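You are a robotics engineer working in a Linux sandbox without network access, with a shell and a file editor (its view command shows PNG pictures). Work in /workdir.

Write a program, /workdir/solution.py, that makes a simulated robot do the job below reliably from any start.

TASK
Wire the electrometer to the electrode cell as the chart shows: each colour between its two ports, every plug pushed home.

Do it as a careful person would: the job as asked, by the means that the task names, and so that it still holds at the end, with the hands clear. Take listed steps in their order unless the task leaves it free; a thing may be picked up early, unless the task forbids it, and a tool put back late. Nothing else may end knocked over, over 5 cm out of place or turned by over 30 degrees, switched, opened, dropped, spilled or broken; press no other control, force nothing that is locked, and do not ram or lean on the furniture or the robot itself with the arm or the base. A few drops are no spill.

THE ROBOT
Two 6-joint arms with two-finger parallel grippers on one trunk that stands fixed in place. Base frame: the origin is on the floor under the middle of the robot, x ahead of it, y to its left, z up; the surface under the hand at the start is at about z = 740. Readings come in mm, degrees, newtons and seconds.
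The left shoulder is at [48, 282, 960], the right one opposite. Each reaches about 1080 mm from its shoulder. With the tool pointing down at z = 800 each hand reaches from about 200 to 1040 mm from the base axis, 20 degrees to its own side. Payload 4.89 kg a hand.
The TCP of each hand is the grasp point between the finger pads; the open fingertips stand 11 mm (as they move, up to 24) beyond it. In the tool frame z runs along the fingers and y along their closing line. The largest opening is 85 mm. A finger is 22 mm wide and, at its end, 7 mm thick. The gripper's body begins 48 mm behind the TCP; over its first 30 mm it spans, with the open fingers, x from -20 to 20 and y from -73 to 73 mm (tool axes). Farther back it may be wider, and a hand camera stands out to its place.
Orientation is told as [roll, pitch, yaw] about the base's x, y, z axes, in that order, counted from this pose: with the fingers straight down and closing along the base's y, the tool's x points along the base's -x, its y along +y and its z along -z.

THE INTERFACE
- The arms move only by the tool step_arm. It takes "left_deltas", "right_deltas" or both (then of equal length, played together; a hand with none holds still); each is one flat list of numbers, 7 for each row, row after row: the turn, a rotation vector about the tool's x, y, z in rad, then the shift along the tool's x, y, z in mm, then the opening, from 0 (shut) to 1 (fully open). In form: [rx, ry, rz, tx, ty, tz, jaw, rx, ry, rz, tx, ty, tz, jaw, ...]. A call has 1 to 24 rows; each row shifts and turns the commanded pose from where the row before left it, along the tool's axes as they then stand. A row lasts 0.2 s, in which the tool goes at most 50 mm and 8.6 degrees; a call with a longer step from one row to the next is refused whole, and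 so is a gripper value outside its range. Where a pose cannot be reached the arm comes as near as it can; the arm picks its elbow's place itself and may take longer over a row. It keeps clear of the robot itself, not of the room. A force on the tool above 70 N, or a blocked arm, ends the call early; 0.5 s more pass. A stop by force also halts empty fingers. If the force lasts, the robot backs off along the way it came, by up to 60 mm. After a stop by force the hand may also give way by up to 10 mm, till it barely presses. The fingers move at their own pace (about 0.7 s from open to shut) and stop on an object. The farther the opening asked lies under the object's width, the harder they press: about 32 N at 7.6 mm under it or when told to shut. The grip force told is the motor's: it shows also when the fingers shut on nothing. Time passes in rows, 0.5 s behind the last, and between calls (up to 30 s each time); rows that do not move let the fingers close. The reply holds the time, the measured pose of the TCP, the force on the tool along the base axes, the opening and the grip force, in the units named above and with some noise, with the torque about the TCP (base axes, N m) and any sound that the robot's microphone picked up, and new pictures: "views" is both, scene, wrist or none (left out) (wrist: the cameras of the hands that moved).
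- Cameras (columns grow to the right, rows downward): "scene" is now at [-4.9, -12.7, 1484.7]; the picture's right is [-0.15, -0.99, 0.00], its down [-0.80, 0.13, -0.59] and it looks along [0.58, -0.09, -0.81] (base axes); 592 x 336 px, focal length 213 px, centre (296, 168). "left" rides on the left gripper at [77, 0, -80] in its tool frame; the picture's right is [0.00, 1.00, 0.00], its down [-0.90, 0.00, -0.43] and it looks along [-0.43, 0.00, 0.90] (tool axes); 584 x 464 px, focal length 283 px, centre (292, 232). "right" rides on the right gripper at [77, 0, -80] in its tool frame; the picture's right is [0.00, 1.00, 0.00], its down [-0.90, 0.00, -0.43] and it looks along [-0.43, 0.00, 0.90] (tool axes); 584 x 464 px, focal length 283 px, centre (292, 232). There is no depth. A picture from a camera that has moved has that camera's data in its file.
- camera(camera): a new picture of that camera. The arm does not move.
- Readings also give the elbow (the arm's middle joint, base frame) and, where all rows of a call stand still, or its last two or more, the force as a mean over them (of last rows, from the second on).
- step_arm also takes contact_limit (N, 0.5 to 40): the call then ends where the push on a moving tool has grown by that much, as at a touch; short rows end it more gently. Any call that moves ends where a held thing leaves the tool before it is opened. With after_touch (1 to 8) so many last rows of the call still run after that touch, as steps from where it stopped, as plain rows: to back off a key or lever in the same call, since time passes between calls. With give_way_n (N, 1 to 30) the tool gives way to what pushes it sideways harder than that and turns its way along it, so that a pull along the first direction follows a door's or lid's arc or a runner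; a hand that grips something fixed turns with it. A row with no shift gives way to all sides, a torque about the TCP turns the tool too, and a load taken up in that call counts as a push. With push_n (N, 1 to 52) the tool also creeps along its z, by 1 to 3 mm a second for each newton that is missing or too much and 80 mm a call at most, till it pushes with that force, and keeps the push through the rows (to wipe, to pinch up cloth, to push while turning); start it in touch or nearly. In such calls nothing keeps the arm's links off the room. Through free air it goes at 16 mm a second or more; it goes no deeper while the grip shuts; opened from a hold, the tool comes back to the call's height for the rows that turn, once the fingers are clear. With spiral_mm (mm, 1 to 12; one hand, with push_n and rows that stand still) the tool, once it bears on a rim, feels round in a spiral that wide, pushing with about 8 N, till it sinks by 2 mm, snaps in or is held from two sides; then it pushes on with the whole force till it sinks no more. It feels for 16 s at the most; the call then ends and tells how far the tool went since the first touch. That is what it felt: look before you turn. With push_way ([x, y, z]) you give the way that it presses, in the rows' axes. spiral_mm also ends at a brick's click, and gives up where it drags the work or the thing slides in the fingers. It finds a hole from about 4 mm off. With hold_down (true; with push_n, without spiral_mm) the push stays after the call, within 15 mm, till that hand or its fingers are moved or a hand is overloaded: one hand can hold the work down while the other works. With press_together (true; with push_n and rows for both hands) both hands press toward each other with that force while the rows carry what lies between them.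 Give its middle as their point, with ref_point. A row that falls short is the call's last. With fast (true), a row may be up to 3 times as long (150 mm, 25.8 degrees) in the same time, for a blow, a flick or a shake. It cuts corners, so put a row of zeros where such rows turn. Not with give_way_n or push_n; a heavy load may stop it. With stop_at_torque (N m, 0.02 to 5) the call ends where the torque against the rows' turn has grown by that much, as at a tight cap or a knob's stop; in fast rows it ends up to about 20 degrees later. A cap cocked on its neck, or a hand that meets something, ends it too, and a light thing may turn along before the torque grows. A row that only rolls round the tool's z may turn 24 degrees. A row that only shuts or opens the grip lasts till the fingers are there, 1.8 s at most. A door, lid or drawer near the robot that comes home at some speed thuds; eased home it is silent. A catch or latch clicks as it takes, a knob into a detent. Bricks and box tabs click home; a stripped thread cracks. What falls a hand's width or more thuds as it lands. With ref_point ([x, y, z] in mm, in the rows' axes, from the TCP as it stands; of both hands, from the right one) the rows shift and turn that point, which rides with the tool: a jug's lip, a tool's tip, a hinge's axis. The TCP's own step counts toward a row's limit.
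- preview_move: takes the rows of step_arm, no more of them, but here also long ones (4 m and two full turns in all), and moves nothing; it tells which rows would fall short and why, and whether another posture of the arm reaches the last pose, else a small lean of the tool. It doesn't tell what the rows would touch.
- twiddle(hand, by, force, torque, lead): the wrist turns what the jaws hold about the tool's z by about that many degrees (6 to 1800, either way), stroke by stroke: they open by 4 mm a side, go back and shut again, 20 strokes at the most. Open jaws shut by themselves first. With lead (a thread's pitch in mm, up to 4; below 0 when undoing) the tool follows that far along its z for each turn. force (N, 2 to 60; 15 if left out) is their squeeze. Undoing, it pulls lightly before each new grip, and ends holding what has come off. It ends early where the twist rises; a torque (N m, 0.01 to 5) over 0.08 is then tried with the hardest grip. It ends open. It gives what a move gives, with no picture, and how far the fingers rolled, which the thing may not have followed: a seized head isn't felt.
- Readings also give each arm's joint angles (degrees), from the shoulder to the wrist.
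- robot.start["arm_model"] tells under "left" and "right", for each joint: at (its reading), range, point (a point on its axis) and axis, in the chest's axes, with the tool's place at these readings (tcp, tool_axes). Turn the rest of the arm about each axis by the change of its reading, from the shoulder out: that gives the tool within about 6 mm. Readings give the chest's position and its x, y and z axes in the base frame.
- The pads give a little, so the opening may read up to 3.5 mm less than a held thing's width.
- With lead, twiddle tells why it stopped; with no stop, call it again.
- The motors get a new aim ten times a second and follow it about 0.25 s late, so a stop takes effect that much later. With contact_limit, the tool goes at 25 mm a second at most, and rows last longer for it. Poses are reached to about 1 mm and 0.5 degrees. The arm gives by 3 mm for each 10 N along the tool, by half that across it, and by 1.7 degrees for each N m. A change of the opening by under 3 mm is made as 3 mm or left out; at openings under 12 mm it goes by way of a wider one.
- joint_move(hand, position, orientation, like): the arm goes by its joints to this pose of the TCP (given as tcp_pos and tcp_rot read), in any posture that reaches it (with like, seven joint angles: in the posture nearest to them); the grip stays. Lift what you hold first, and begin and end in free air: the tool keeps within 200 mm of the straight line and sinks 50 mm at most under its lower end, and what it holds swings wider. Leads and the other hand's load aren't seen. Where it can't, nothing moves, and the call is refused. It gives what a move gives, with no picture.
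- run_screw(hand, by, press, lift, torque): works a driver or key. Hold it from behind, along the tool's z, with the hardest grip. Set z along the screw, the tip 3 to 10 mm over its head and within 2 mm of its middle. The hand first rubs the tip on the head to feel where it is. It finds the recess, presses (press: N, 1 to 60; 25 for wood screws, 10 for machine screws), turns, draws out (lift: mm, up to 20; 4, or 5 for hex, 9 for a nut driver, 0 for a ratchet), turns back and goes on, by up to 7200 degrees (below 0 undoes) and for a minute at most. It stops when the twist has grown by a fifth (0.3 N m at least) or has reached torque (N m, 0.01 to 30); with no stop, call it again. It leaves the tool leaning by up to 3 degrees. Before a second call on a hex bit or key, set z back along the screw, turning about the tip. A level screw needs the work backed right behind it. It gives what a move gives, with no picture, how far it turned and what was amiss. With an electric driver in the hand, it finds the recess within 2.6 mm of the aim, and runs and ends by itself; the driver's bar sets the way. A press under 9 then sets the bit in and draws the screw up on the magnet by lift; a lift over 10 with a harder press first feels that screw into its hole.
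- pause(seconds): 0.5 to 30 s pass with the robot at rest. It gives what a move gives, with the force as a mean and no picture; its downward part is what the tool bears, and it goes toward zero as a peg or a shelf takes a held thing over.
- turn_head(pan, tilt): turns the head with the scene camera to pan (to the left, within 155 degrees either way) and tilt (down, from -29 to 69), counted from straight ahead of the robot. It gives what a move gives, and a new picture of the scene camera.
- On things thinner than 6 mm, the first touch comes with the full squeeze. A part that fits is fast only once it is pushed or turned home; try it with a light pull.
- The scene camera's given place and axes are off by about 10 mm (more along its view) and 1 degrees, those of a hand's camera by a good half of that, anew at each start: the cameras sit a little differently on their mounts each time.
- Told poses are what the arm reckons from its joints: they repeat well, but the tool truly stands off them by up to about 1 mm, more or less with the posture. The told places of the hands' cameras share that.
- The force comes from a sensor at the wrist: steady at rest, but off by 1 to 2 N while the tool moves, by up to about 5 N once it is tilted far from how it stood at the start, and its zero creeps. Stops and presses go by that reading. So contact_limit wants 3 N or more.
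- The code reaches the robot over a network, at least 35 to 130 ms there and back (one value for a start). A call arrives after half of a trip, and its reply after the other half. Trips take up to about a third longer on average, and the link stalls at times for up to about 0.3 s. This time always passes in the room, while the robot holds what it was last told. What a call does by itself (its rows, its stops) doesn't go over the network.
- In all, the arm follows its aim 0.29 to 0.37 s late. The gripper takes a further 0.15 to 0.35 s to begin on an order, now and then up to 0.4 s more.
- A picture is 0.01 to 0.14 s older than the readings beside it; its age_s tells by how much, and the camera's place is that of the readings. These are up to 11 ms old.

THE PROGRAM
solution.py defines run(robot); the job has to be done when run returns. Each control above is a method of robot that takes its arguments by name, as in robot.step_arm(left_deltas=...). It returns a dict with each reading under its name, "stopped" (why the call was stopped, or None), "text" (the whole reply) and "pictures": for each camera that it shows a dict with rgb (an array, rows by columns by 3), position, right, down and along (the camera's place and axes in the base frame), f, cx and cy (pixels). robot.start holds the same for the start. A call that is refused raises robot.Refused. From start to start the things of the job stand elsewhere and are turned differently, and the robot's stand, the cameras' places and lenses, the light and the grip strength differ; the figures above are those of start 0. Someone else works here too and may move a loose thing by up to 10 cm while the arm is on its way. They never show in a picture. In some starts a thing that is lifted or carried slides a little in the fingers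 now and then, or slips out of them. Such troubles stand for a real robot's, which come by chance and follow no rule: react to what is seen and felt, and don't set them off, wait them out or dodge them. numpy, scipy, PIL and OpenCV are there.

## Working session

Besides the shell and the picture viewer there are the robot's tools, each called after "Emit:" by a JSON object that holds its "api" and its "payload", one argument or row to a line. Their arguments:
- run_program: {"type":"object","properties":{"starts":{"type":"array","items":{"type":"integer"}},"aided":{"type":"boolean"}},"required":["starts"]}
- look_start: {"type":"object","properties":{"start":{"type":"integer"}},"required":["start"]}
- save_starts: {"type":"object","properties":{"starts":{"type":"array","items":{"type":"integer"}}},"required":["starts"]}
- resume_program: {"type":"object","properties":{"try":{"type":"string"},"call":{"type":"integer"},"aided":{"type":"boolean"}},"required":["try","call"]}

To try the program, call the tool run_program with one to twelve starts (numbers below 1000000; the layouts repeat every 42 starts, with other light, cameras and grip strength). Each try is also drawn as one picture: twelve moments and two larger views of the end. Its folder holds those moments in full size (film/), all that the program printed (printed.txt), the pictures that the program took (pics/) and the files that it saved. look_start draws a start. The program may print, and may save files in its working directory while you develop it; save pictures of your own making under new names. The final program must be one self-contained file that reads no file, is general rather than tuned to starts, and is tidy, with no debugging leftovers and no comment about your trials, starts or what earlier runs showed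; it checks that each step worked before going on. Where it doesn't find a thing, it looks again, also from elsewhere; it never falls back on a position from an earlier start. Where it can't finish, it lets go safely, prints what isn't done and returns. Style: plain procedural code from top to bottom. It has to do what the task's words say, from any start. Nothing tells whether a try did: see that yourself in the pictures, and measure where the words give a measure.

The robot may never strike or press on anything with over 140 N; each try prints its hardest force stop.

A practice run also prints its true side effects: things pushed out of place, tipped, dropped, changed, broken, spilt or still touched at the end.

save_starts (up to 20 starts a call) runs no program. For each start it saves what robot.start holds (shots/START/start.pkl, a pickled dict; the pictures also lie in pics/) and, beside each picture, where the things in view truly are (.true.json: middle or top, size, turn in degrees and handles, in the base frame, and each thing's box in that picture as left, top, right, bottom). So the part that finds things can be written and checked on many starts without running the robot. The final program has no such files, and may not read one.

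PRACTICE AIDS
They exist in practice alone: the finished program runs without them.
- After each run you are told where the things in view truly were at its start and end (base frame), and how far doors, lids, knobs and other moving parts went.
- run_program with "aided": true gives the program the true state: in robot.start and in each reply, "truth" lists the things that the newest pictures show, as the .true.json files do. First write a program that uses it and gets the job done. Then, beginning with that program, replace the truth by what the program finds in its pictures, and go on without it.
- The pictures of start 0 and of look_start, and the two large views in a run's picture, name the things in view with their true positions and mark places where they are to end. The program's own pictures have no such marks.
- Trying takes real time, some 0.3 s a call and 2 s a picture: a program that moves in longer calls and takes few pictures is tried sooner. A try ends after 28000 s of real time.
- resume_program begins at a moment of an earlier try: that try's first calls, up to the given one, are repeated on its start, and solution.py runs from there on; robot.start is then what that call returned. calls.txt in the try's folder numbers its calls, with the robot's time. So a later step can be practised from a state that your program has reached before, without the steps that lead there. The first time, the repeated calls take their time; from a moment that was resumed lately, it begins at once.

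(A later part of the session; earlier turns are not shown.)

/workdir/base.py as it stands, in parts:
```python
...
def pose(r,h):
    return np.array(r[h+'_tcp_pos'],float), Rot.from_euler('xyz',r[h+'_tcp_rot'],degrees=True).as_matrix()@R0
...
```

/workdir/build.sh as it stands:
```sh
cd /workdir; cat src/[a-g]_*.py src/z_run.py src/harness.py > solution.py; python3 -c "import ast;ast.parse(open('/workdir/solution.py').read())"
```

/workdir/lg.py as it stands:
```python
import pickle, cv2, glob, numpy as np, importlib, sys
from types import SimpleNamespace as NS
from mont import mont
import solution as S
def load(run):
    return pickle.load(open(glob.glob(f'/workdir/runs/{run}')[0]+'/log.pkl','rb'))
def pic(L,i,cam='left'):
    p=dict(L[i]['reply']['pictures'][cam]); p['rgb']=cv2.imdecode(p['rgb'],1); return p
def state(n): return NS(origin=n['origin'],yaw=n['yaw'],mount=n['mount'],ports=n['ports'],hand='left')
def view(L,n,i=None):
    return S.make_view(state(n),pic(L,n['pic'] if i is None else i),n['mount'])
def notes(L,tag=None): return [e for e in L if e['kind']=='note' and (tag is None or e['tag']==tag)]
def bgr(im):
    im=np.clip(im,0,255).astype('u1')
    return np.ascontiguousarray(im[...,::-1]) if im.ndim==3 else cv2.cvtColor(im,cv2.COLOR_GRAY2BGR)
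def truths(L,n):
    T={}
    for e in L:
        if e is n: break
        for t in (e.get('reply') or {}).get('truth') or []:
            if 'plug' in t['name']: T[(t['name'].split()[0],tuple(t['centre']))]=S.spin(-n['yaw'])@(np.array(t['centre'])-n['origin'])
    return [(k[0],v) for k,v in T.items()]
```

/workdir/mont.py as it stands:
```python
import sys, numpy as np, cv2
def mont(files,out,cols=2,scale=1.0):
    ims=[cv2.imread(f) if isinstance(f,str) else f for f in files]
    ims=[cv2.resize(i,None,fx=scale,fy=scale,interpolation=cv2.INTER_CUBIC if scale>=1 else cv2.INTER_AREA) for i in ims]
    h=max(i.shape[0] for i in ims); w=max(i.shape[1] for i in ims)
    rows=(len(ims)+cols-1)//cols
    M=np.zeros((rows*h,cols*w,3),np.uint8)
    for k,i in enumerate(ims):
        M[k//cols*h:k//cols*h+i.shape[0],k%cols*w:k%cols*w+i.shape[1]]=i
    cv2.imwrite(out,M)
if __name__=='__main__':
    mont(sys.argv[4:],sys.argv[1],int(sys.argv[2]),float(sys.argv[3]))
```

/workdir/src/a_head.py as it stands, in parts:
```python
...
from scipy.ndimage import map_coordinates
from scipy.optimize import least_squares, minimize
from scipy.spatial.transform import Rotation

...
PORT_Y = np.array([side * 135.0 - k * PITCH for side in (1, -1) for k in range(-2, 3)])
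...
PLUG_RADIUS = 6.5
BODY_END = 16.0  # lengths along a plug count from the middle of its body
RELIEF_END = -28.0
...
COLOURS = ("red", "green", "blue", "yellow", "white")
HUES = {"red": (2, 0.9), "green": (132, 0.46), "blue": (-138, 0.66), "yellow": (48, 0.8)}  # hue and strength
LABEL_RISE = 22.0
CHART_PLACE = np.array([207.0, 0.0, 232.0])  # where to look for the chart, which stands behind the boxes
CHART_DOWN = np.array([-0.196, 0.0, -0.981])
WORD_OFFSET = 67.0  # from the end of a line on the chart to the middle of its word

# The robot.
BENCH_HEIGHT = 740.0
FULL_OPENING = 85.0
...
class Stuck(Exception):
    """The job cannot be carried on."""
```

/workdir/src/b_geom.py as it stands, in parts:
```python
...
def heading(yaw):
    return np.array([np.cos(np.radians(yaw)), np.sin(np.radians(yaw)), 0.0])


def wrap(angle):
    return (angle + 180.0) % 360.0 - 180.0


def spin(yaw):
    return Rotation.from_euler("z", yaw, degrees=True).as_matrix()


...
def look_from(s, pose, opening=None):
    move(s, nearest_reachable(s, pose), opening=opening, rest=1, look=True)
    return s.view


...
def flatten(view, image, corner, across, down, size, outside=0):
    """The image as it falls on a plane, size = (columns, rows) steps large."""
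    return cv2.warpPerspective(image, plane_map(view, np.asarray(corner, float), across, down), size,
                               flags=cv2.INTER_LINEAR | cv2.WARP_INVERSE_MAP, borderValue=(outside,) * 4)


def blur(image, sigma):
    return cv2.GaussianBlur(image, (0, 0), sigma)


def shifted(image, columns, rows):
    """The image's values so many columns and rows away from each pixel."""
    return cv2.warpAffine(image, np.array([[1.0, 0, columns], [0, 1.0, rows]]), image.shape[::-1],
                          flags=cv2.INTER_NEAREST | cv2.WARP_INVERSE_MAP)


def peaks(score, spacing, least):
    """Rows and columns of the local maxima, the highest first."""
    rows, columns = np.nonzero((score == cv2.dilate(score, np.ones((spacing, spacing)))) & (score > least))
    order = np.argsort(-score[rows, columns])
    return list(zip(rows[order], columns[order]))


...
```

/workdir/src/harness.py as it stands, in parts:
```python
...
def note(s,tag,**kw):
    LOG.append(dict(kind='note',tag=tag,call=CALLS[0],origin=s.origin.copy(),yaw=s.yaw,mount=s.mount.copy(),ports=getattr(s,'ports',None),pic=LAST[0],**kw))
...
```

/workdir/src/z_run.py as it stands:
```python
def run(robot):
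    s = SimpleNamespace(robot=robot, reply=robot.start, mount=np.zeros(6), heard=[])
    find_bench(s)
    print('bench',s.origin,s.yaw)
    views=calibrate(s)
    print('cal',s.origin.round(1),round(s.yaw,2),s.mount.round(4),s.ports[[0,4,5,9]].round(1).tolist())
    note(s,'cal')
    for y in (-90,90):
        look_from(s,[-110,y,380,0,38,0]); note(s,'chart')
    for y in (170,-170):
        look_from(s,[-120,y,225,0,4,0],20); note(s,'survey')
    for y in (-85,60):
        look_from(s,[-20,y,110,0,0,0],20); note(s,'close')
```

```bash
cd /workdir && cat > src/d_chart.py <<'E'
# ---------------------------------------------------------------- reading the chart

def chroma(rgb):
    """Hue and strength of white-balanced colours, as complex numbers."""
    red, green, blue = np.moveaxis(rgb, -1, 0)
    return (red - (green + blue) / 2) + 0.866j * (green - blue)


def chart_lines(view):
    """The two end dots of each of the five lines on the chart, or None."""
    corner = CHART_PLACE + 240 * Y - 200 * CHART_DOWN
    level = np.log(flatten(view, view.rgb.mean(axis=2), corner, -Y, CHART_DOWN, (480, 400)) + 15)
    solid = cv2.dilate(blur(level, 1.0), cv2.getStructuringElement(cv2.MORPH_ELLIPSE, (9, 9)))
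    spots = blur(solid, 12) - blur(solid, 3)
    grid = np.array([(across, down * CHART_ROW) for down in range(-2, 3) for across in (-CHART_LINE / 2, CHART_LINE / 2)])
    near = cv2.dilate(spots, np.ones((9, 9)))
    row, column = np.unravel_index(np.argmax(sum(shifted(near.clip(0, 0.3), *dot) for dot in grid)), near.shape)
    dots = []
    for left, top in (grid + (column - 10, row - 10)).round().astype(int):
        patch = spots[max(top, 0):top + 21, max(left, 0):left + 21]
        if patch.shape != (21, 21) or patch.max() < 0.1:
            return None
        down, across = np.unravel_index(np.argmax(patch), patch.shape)
        dots.append(corner - (left + across) * Y + (top + down) * CHART_DOWN)
    return np.reshape(dots, (-1, 2, 3))


def line_colours(view, lines):
    """How well each line of the chart shows each colour."""
    scores = []
    for left, right in lines:
        corner = 0.8 * left + 0.2 * right - 10 * CHART_DOWN
        strip = np.median(flatten(view, view.rgb, corner, (right - left) / 100, CHART_DOWN, (60, 21)), axis=1)
        shade = chroma(strip[9:12].mean(axis=0) / strip[[0, 1, -2, -1]].max(axis=0))
        scores.append([(shade * np.exp(-1j * np.radians(HUES[colour][0]))).real if colour in HUES else 0.15 - abs(shade)
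                       for colour in COLOURS])
    return np.array(scores)


def lettering(view, middle, down, step, size):
    """The dark print round a point of an upright face, with the strokes of the letters brought out."""
    corner = middle + step * (size[0] / 2 * Y - size[1] / 2 * down)
    grey = flatten(view, view.rgb.mean(axis=2), corner, -step * Y, step * down, size)
    ink = 1 - blur(grey, 1.0) / (blur(cv2.morphologyEx(grey, cv2.MORPH_CLOSE, np.ones((21, 21))), 3) + 1)
    return ink - 0.6 * cv2.GaussianBlur(ink, (0, 0), 6, sigmaY=0.1)


def word_likeness(chart_view, words, label_view, ports):
    """How much each word of the chart looks like the label over each port."""
    labels = [lettering(label_view, port + LABEL_RISE * Z, -Z, 0.3, (136, 40)) for port in ports]
    scores = []
    for word in words:
        sizes = [lettering(chart_view, word, CHART_DOWN, step, (160, 56)) for step in np.arange(0.66, 1.05, 0.03)]
        scores.append([max(cv2.matchTemplate(size, label, cv2.TM_CCOEFF_NORMED).max() for size in sizes) for label in labels])
    return np.array(scores)


def clear_match(scores, margin):
    """The column that goes with each row, or None if another matching is nearly as good."""
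    rows = range(len(scores))
    ranking = sorted(permutations(rows), key=lambda columns: -scores[rows, columns].sum())
    return ranking[0] if scores[rows, ranking[0]].sum() - scores[rows, ranking[1]].sum() > margin else None


def read_chart(s):
    """Set s.wiring, the colour that belongs into each port, by matching the chart's words to the ports' labels."""
    for aside, rise in ((0, 0), (30, 20), (-30, 10), (60, -15)):
        labels = {side: look_from(s, [-70, PORT_Y[5 * side + 2] + aside / 2, 140 + rise, 0, 22, 0], FULL_OPENING)
                  for side in (0, 1)}
        view = look_from(s, [-20, aside - 60, 365 + rise, 0, 55, 0])
        note(s, "chart")
        lines = chart_lines(view)
        if lines is None:
            continue
        colours = clear_match(line_colours(view, lines), 0.06)
        ports = [clear_match(word_likeness(view, lines[:, side] + outward * WORD_OFFSET * Y, labels[side],
                                           s.ports[5 * side:5 * side + 5]), 0.25) for side, outward in enumerate((1, -1))]
        if colours and all(ports):
            s.wiring = {5 * side + port: COLOURS[colour] for side in (0, 1) for port, colour in zip(ports[side], colours)}
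            return
    raise Stuck("the chart could not be read")


E
cat > src/e_see.py <<'E'
# ---------------------------------------------------------------- seeing the leads

def cell(points):
    """Rows and columns of places in a map of the bench."""
    return np.moveaxis(np.asarray(points)[..., :2] - MAP_CORNER, -1, 0)


def sample(image, points):
    return map_coordinates(image, cell(points), order=1)


def along_plug(place, yaw, lengths, widths=(0.0,)):
    """A grid of points laid out along and across a heading."""
    lengths, widths = np.meshgrid(lengths, widths, indexing="ij")
    return place + lengths[..., None] * heading(yaw) + widths[..., None] * heading(yaw + 90)


def map_bench(view, height=PLUG_RADIUS):
    """How strongly each colour shows at each place of a level plane, in mm steps."""
    dark = view.rgb.max(axis=2) < 0.45 * np.median(view.rgb[:240].max(axis=2))
    dark[:250] = False
    free = cv2.erode(np.float32(~dark), np.ones((5, 5)), borderValue=0)
    corner = np.r_[MAP_CORNER, height]
    x, y = np.mgrid[:MAP_SIZE[1], :MAP_SIZE[0]] + MAP_CORNER[:, None, None]
    ahead = (x - view.eye[0]) * view.axes[0, 2] + (y - view.eye[1]) * view.axes[1, 2] + (height - view.eye[2]) * view.axes[2, 2]
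    seen = (flatten(view, free, corner, Y, X, MAP_SIZE) > 0.9) & (ahead > 0) & ((x < 0) | (np.abs(y) > BOX_END + 30))
    rgb = blur(flatten(view, view.rgb, corner, Y, X, MAP_SIZE), 0.6)
    on_top = seen & (x > BENCH_EDGE) & (np.abs(y) < 400)
    bench = np.median(rgb[on_top][::7], axis=0) + 1 if on_top.any() else np.full(3, 128.0)
    shade, grey = chroma(rgb / bench), (rgb / bench).mean(axis=2)
    ground = np.uint8(100 * np.where(seen & (np.abs(shade) < 0.2), grey, 1).clip(0.3, 2.5))
    ground = blur(np.float32(cv2.medianBlur(ground, 51)), 4) / 100
    shade /= ground
    tints = {}
    for colour, (hue, strength) in HUES.items():
        turned = shade * np.exp(-1j * np.radians(hue))
        tints[colour] = (turned.real - 1.2 * np.abs(turned.imag)) / strength
    headroom = np.clip(0.9 * (255 / bench.mean() / ground - 1), 0.2, 0.5)
    tints["white"] = (grey / ground - 1.04 - 1.5 * (np.abs(shade) - 0.15).clip(0)) / headroom
    tints = {colour: np.float32(tint.clip(0, 1) * seen) for colour, tint in tints.items()}
    return SimpleNamespace(eye=view.eye, height=height, seen=seen, tints=tints)


def onto(chart, points):
    """Where points in space show in a map."""
    return chart.eye + (points - chart.eye) * (chart.height - chart.eye[2]) / (points[..., 2:] - chart.eye[2])


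def plug_outline(chart, place, yaw, points):
    """How far inside a plug's outline, as the map shows it, these points of the map lie."""
    angles = np.linspace(0, 2 * np.pi, 12, endpoint=False)[:, None]
    circle = np.cos(angles) * heading(yaw + 90) + np.sin(angles) * Z
    depths = []
    for part in ((BODY_END, PLUG_RADIUS), (-BODY_END, PLUG_RADIUS)), ((-BODY_END, 4.5), (RELIEF_END, 3.0)):
        rims = onto(chart, np.vstack([place + length * heading(yaw) + radius * circle for length, radius in part]))
        sides = ConvexHull(rims[:, :2]).equations
        depths.append(-(points[:, :2] @ sides[:, :2].T + sides[:, 2]).max(axis=1))
    return np.maximum(*depths)


def fit_plug(chart, colour, place, yaw):
    """The plug of this colour that lies near this place and yaw, with a score of how well it shows."""
    plug = SimpleNamespace(colour=colour, place=np.array(place, float), yaw=yaw, score=0.0, chart=chart)
    others = [tint for name, tint in chart.tints.items() if name != colour]
    for _ in range(2):
        points = onto(chart, along_plug(plug.place, plug.yaw, np.arange(-27.0, 27), np.arange(-13.0, 14))).reshape(-1, 3)
        depth = plug_outline(chart, plug.place, plug.yaw, points)
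        clear = sample(chart.seen, points) & (sum(sample(tint, points) for tint in others) < 0.4)
        if np.sum(clear & (depth > 0)) < 0.5 * np.sum(depth > 0):
            return plug
        points = points[clear & (depth > -4.5)]
        shown = sample(chart.tints[colour], points)

        def expected(pose):
            return 0.5 + 0.5 * np.tanh(plug_outline(chart, np.r_[pose[:2], place[2]], pose[2], points) / 1.3)

        fit = least_squares(lambda pose: expected(pose) - shown, np.r_[plug.place[:2], plug.yaw],
                            x_scale=[1, 1, 3], ftol=1e-3, max_nfev=12)
        plug.place, plug.yaw = np.r_[fit.x[:2], place[2]], wrap(fit.x[2])
    inside = expected(fit.x)
    plug.score = shown @ (2 * inside - 1) / (inside @ (2 * inside - 1))
    return plug


def plug_stencil(yaw):
    """A filter that answers to a plug of this yaw seen from above."""
    x, y = np.mgrid[-34:35, -34:35]
    length = x * heading(yaw)[0] + y * heading(yaw)[1]
    width = np.abs(y * heading(yaw)[0] - x * heading(yaw)[1])
    radius = np.interp(length, [-33, -32, RELIEF_END, -BODY_END - 1, -BODY_END, BODY_END + 1, BODY_END + 2],
                       [-9, 2, 3, 4.5, PLUG_RADIUS, PLUG_RADIUS, -1])
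    inside = np.clip(radius - width + 0.5, 0, 1)
    return np.float32((2 * inside - ((width < 10.5) & (length > -32) & (length < 27))) / inside.sum())


def find_plugs(chart, colour):
    """All that looks like a plug of this colour on the bench."""
    tint, plugs = chart.tints[colour], []
    for row, column in peaks(blur(tint, 4), 11, 0.5)[:8]:
        spot = np.r_[MAP_CORNER + (row, column), chart.height]
        if any(np.abs(spin(-plug.yaw) @ (spot - plug.place) / (22, 6, 1)).max() < 1 for plug in plugs):
            continue
        patch = cv2.getRectSubPix(tint, (97, 97), (float(column), float(row)))
        answers = np.array([cv2.matchTemplate(patch, stencil, cv2.TM_CCORR) for stencil in STENCILS])
        turn, row, column = np.unravel_index(np.argmax(answers), answers.shape)
        if answers.max() > 0.3:
            plug = fit_plug(chart, colour, spot + (row - 14, column - 14, 0), 10.0 * turn)
            if plug.score > 0.55 and all(np.linalg.norm(plug.place - other.place) > 9 for other in plugs):
                plugs.append(plug)
    return plugs


STENCILS = [plug_stencil(yaw) for yaw in range(0, 360, 10)]


E
python3 - <<'E'
p='/workdir/src/a_head.py'; t=open(p).read()
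t=t.replace('''WORD_OFFSET =''','''CHART_ROW = 43.3
CHART_LINE = 159.0
WORD_OFFSET =''')
t=t.replace('''
# The robot.''','''BOX_END = 243.0
BENCH_EDGE = -240.0
MAP_CORNER = np.array([-270.0, -420.0])
MAP_SIZE = (890, 330)

# The robot.''')
t=t.replace("from scipy.spatial.transform","from scipy.spatial import ConvexHull\nfrom scipy.spatial.transform").replace("least_squares, minimize","least_squares")
open(p,'w').write(t)
E
sh build.sh; cat > t13.py <<'E'
from lg import *
import time
np.set_printoptions(precision=1,suppress=True,linewidth=150)
ims=[]
for r in sorted(glob.glob('runs/00[89]_*')):
    L=load(r[5:]); T=truths(L,notes(L)[-1])
    print(r,[S.chart_lines(view(L,m)) is not None for m in notes(L,'chart')])
    for n in notes(L,'survey')+notes(L,'close'):
        v=view(L,n); t=time.time(); c=S.map_bench(v); t1=time.time(); o=[]
        for col in S.COLOURS:
            for p in S.find_plugs(c,col):
                tt=[q for k,q in T if k==col]
                e=min((S.spin(-p.yaw)@(q-p.place)-(3,0,0) for q in tt),key=np.linalg.norm) if tt else np.zeros(3)
                o.append('%s%.2f(%.1f,%.1f)'%(col[0],p.score,e[0],e[1])+('z%.0f'%e[2] if abs(e[2])>1.8 else ''))
        print('  ',n['tag'][0],*o)
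print(t1-t,time.time()-t1)
E
python3 t13.py
```

```text
runs/008_start27 [True, True]
   s y1.03(-0.3,0.5) w1.02(2.0,-0.9)
   s g1.02(1.5,-1.0) g1.01(1.3,-0.8) y0.94(3.0,0.8) y0.95(1.9,1.1) w0.90(0.1,0.5) w0.81(0.6,1.0)
   c y1.00(2.4,1.0) y1.00(1.6,1.0) w1.03(0.5,-0.2) w0.95(0.6,0.2)
   c y1.05(0.3,1.2) y1.07(-0.7,1.4) w0.98(2.8,-0.3) w0.90(7.6,0.0)
runs/008_start7 [True, True]
   s r0.98(-1.2,-1.0) r0.96(-1.1,-1.3) g0.95(-9.9,-0.5) b0.95(1.9,1.2) b0.95(2.0,1.5) y0.98(-2.2,-1.0) y0.99(-1.7,-0.7) w0.91(5.1,2.3) w0.80(7.0,1.6)
   s g1.01(1.0,0.2) g0.99(0.7,0.9) y0.90(3.6,-1.0) y0.79(4.2,-0.7) w0.92(0.7,2.3) w0.68(1.2,1.6)
   c w1.04(1.4,1.6) w0.95(1.2,0.6)
   c y1.04(-0.8,-0.5) y0.97(-0.6,-0.3) w0.98(2.4,1.4) w0.84(6.8,1.1)
runs/008_start8 [True, True]
   s r0.97(0.6,0.3) r0.92(0.1,0.4) g0.93(3.3,-0.3) b0.96(1.0,0.1) b0.92(0.3,-0.1) y0.91(0.1,0.1) y0.95(-0.1,-0.1) w0.92(6.1,1.5) w0.89(6.9,1.0)
   s r0.94(6.1,0.6) r0.90(4.2,0.8) g1.00(0.6,-0.9) g0.98(1.0,-0.5) y0.89(3.5,0.0) y0.93(3.8,-0.2) w0.91(-1.1,2.1) w0.88(0.1,1.3)
   c y0.98(2.0,0.1) y1.00(2.1,0.1) w0.99(0.2,0.9) w0.99(0.9,-0.0)
   c y1.01(-0.7,0.2) y1.04(-0.6,0.2) w0.95(5.2,0.7) w0.92(-16.1,-0.5)
runs/009_start13 [True, True]
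   s r1.01(-0.1,-0.2) r0.98(0.1,0.1) g0.98(3.8,0.1) g0.97(3.5,-0.1) b0.96(0.3,0.8) b0.96(0.9,0.3) y0.96(-0.4,-0.1) y0.97(0.2,-0.6) y0.56(-71.1,2.6) w0.86(5.5,2.1) w0.91(7.4,2.1)
   s g0.98(1.0,0.1) g1.00(1.0,0.2) y0.92(3.4,-0.1) y0.94(3.7,-0.4) w0.93(-0.2,1.5) w0.88(0.0,1.9)
   c y1.00(1.8,0.0) y1.00(2.7,-0.4) w0.99(0.6,1.0) w1.00(0.8,0.9)
   c y1.04(-0.6,-0.2) y1.06(-0.0,-0.6) w0.89(5.8,1.5)
runs/009_start14 [True, True]
   s r1.02(0.6,1.0) r1.00(0.9,1.2) g0.95(2.8,-1.5) g0.95(2.6,-1.1) b0.98(-0.2,-0.9) b0.95(-0.3,-1.5) y0.98(-0.3,0.3) y0.99(0.8,0.3) w0.81(3.0,1.9) w0.76(6.3,0.9)
   s g0.99(0.4,-0.7) g1.00(0.2,-1.1) y0.90(3.2,0.5) y0.93(7.4,0.3) w0.94(-0.5,0.7) w0.90(0.2,0.1)
   c w0.96(-0.2,0.6) w0.99(0.5,-0.6)
   c y1.02(0.9,1.0) y1.02(2.2,0.9)
runs/009_start20 [True, True]
   s r1.02(-0.7,-0.3) r1.00(-0.5,-0.5) g0.96(2.1,-0.1) g0.97(2.6,0.1) b0.94(0.1,0.4) b0.96(0.5,0.3) y0.97(-0.5,-0.1) y0.97(-0.7,-0.3) w0.87(5.2,1.2) w0.84(5.3,1.0)
   s r0.91(3.4,-0.5) r0.92(3.5,-0.1) g1.00(0.7,-0.4) g1.00(1.0,-0.3) y0.83(1.5,-0.1) w0.86(-0.4,0.9) w0.81(-0.5,1.1)
   c y1.02(0.6,0.2) y1.02(0.3,-0.0) w0.99(-0.1,0.0) w0.98(0.4,0.1) w0.63(-124.7,-86.5)
   c y1.04(-0.5,0.0) y1.05(-0.7,-0.0) w0.89(5.4,0.3) w0.92(-14.7,-0.9)
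runs/009_start23 [True, True]
   s r0.99(-0.0,-1.1) r0.96(-1.4,-2.0)z4 b0.96(0.3,1.6) b0.96(0.4,1.2) y0.95(-0.5,-1.1) y0.96(-0.6,-1.5) w0.89(1.6,3.4) w0.80(2.1,3.8)
   s r0.94(5.2,-0.4) r0.93(7.3,0.1)z4 g1.02(0.8,0.7) g1.01(0.9,0.5) y0.91(3.1,-1.2) y0.89(3.6,-1.3) w0.96(-0.6,2.3) w0.84(-0.7,2.4)
   c y0.99(2.1,-0.7) y0.98(3.1,-1.1) w1.02(-0.6,2.0) w0.84(-0.5,1.4)
   c y1.05(-0.4,-0.6) y1.06(-0.7,-0.9) w0.96(0.4,2.5) w0.80(2.6,2.7)
runs/009_start25 [True, True]
   s r1.01(-0.1,-0.5) r0.97(-0.1,-1.1) g0.95(1.6,1.1) g0.97(1.6,1.4) b0.74(-0.2,1.0) y0.98(-0.2,-1.1) y0.99(-0.8,-0.6) w0.89(5.1,1.9) w0.91(8.1,2.0)
   s r0.92(4.6,-0.5) r0.91(4.5,-1.0) g1.00(-0.6,0.8) g0.99(-0.5,0.6) y0.94(2.6,-1.8) y0.94(1.7,-1.0) w0.89(-1.5,2.8) w0.84(-0.4,2.9)
   c y1.00(1.5,-1.1) y1.01(1.1,-0.6) w1.03(-0.2,1.8) w0.99(0.5,1.3)
   c y1.04(-0.6,-1.0) y1.05(-1.2,-0.3) w0.96(3.3,1.5) w0.94(-16.9,-1.7)
runs/009_start3 [True, True]
   s r1.02(-0.3,-1.4) r1.00(-0.0,-1.0) g0.95(-7.6,-1.6) g0.95(2.0,1.3) b0.97(-0.1,1.2) b0.98(-0.4,1.3) y0.99(-0.3,-1.8) y1.00(0.3,-1.8) y0.56(-69.4,2.3) w0.90(1.1,3.1) w0.83(3.4,2.4)
   s g1.01(0.1,0.9) g1.02(-0.8,1.1) y0.94(3.0,-1.4) y0.95(3.9,-1.3) w0.98(-1.9,1.7) w0.92(-0.9,1.3)
   c g1.06(0.1,1.0) y0.99(2.3,-1.4) y0.95(-10.4,1.4) w1.03(-1.0,1.9) w1.02(-0.4,1.0)
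   c y1.05(-0.4,-1.4) y1.07(0.2,-1.3) w0.94(0.7,2.2) w0.85(5.5,1.8)
runs/009_start9 [True, True]
   s r0.98(0.5,0.9) r0.96(1.0,0.5) g0.95(1.7,-0.7) g0.94(-8.3,0.9) b0.97(-0.1,-1.4) b0.99(-0.3,-0.6) y0.97(1.1,0.1) y0.96(0.4,0.2) w0.91(4.6,0.3) w0.85(7.2,0.4)
   s g0.98(-0.7,-0.4) g1.00(-0.9,-0.8) y0.85(4.4,-0.1) y0.73(3.8,0.4) w0.90(-1.3,0.9) w0.85(-0.9,1.0)
   c g1.06(-1.0,-0.9) y0.99(3.4,0.7) y0.87(3.0,0.6) w1.00(-1.2,-0.0) w0.95(-1.0,-0.2)
   c b0.99(0.2,-1.5) b0.63(12.3,-2.3) y1.04(1.1,0.6) y1.06(0.4,0.5) w0.97(3.4,-0.2) w0.91(6.6,-0.3)
0.1161797046661377 0.5616843700408936
```

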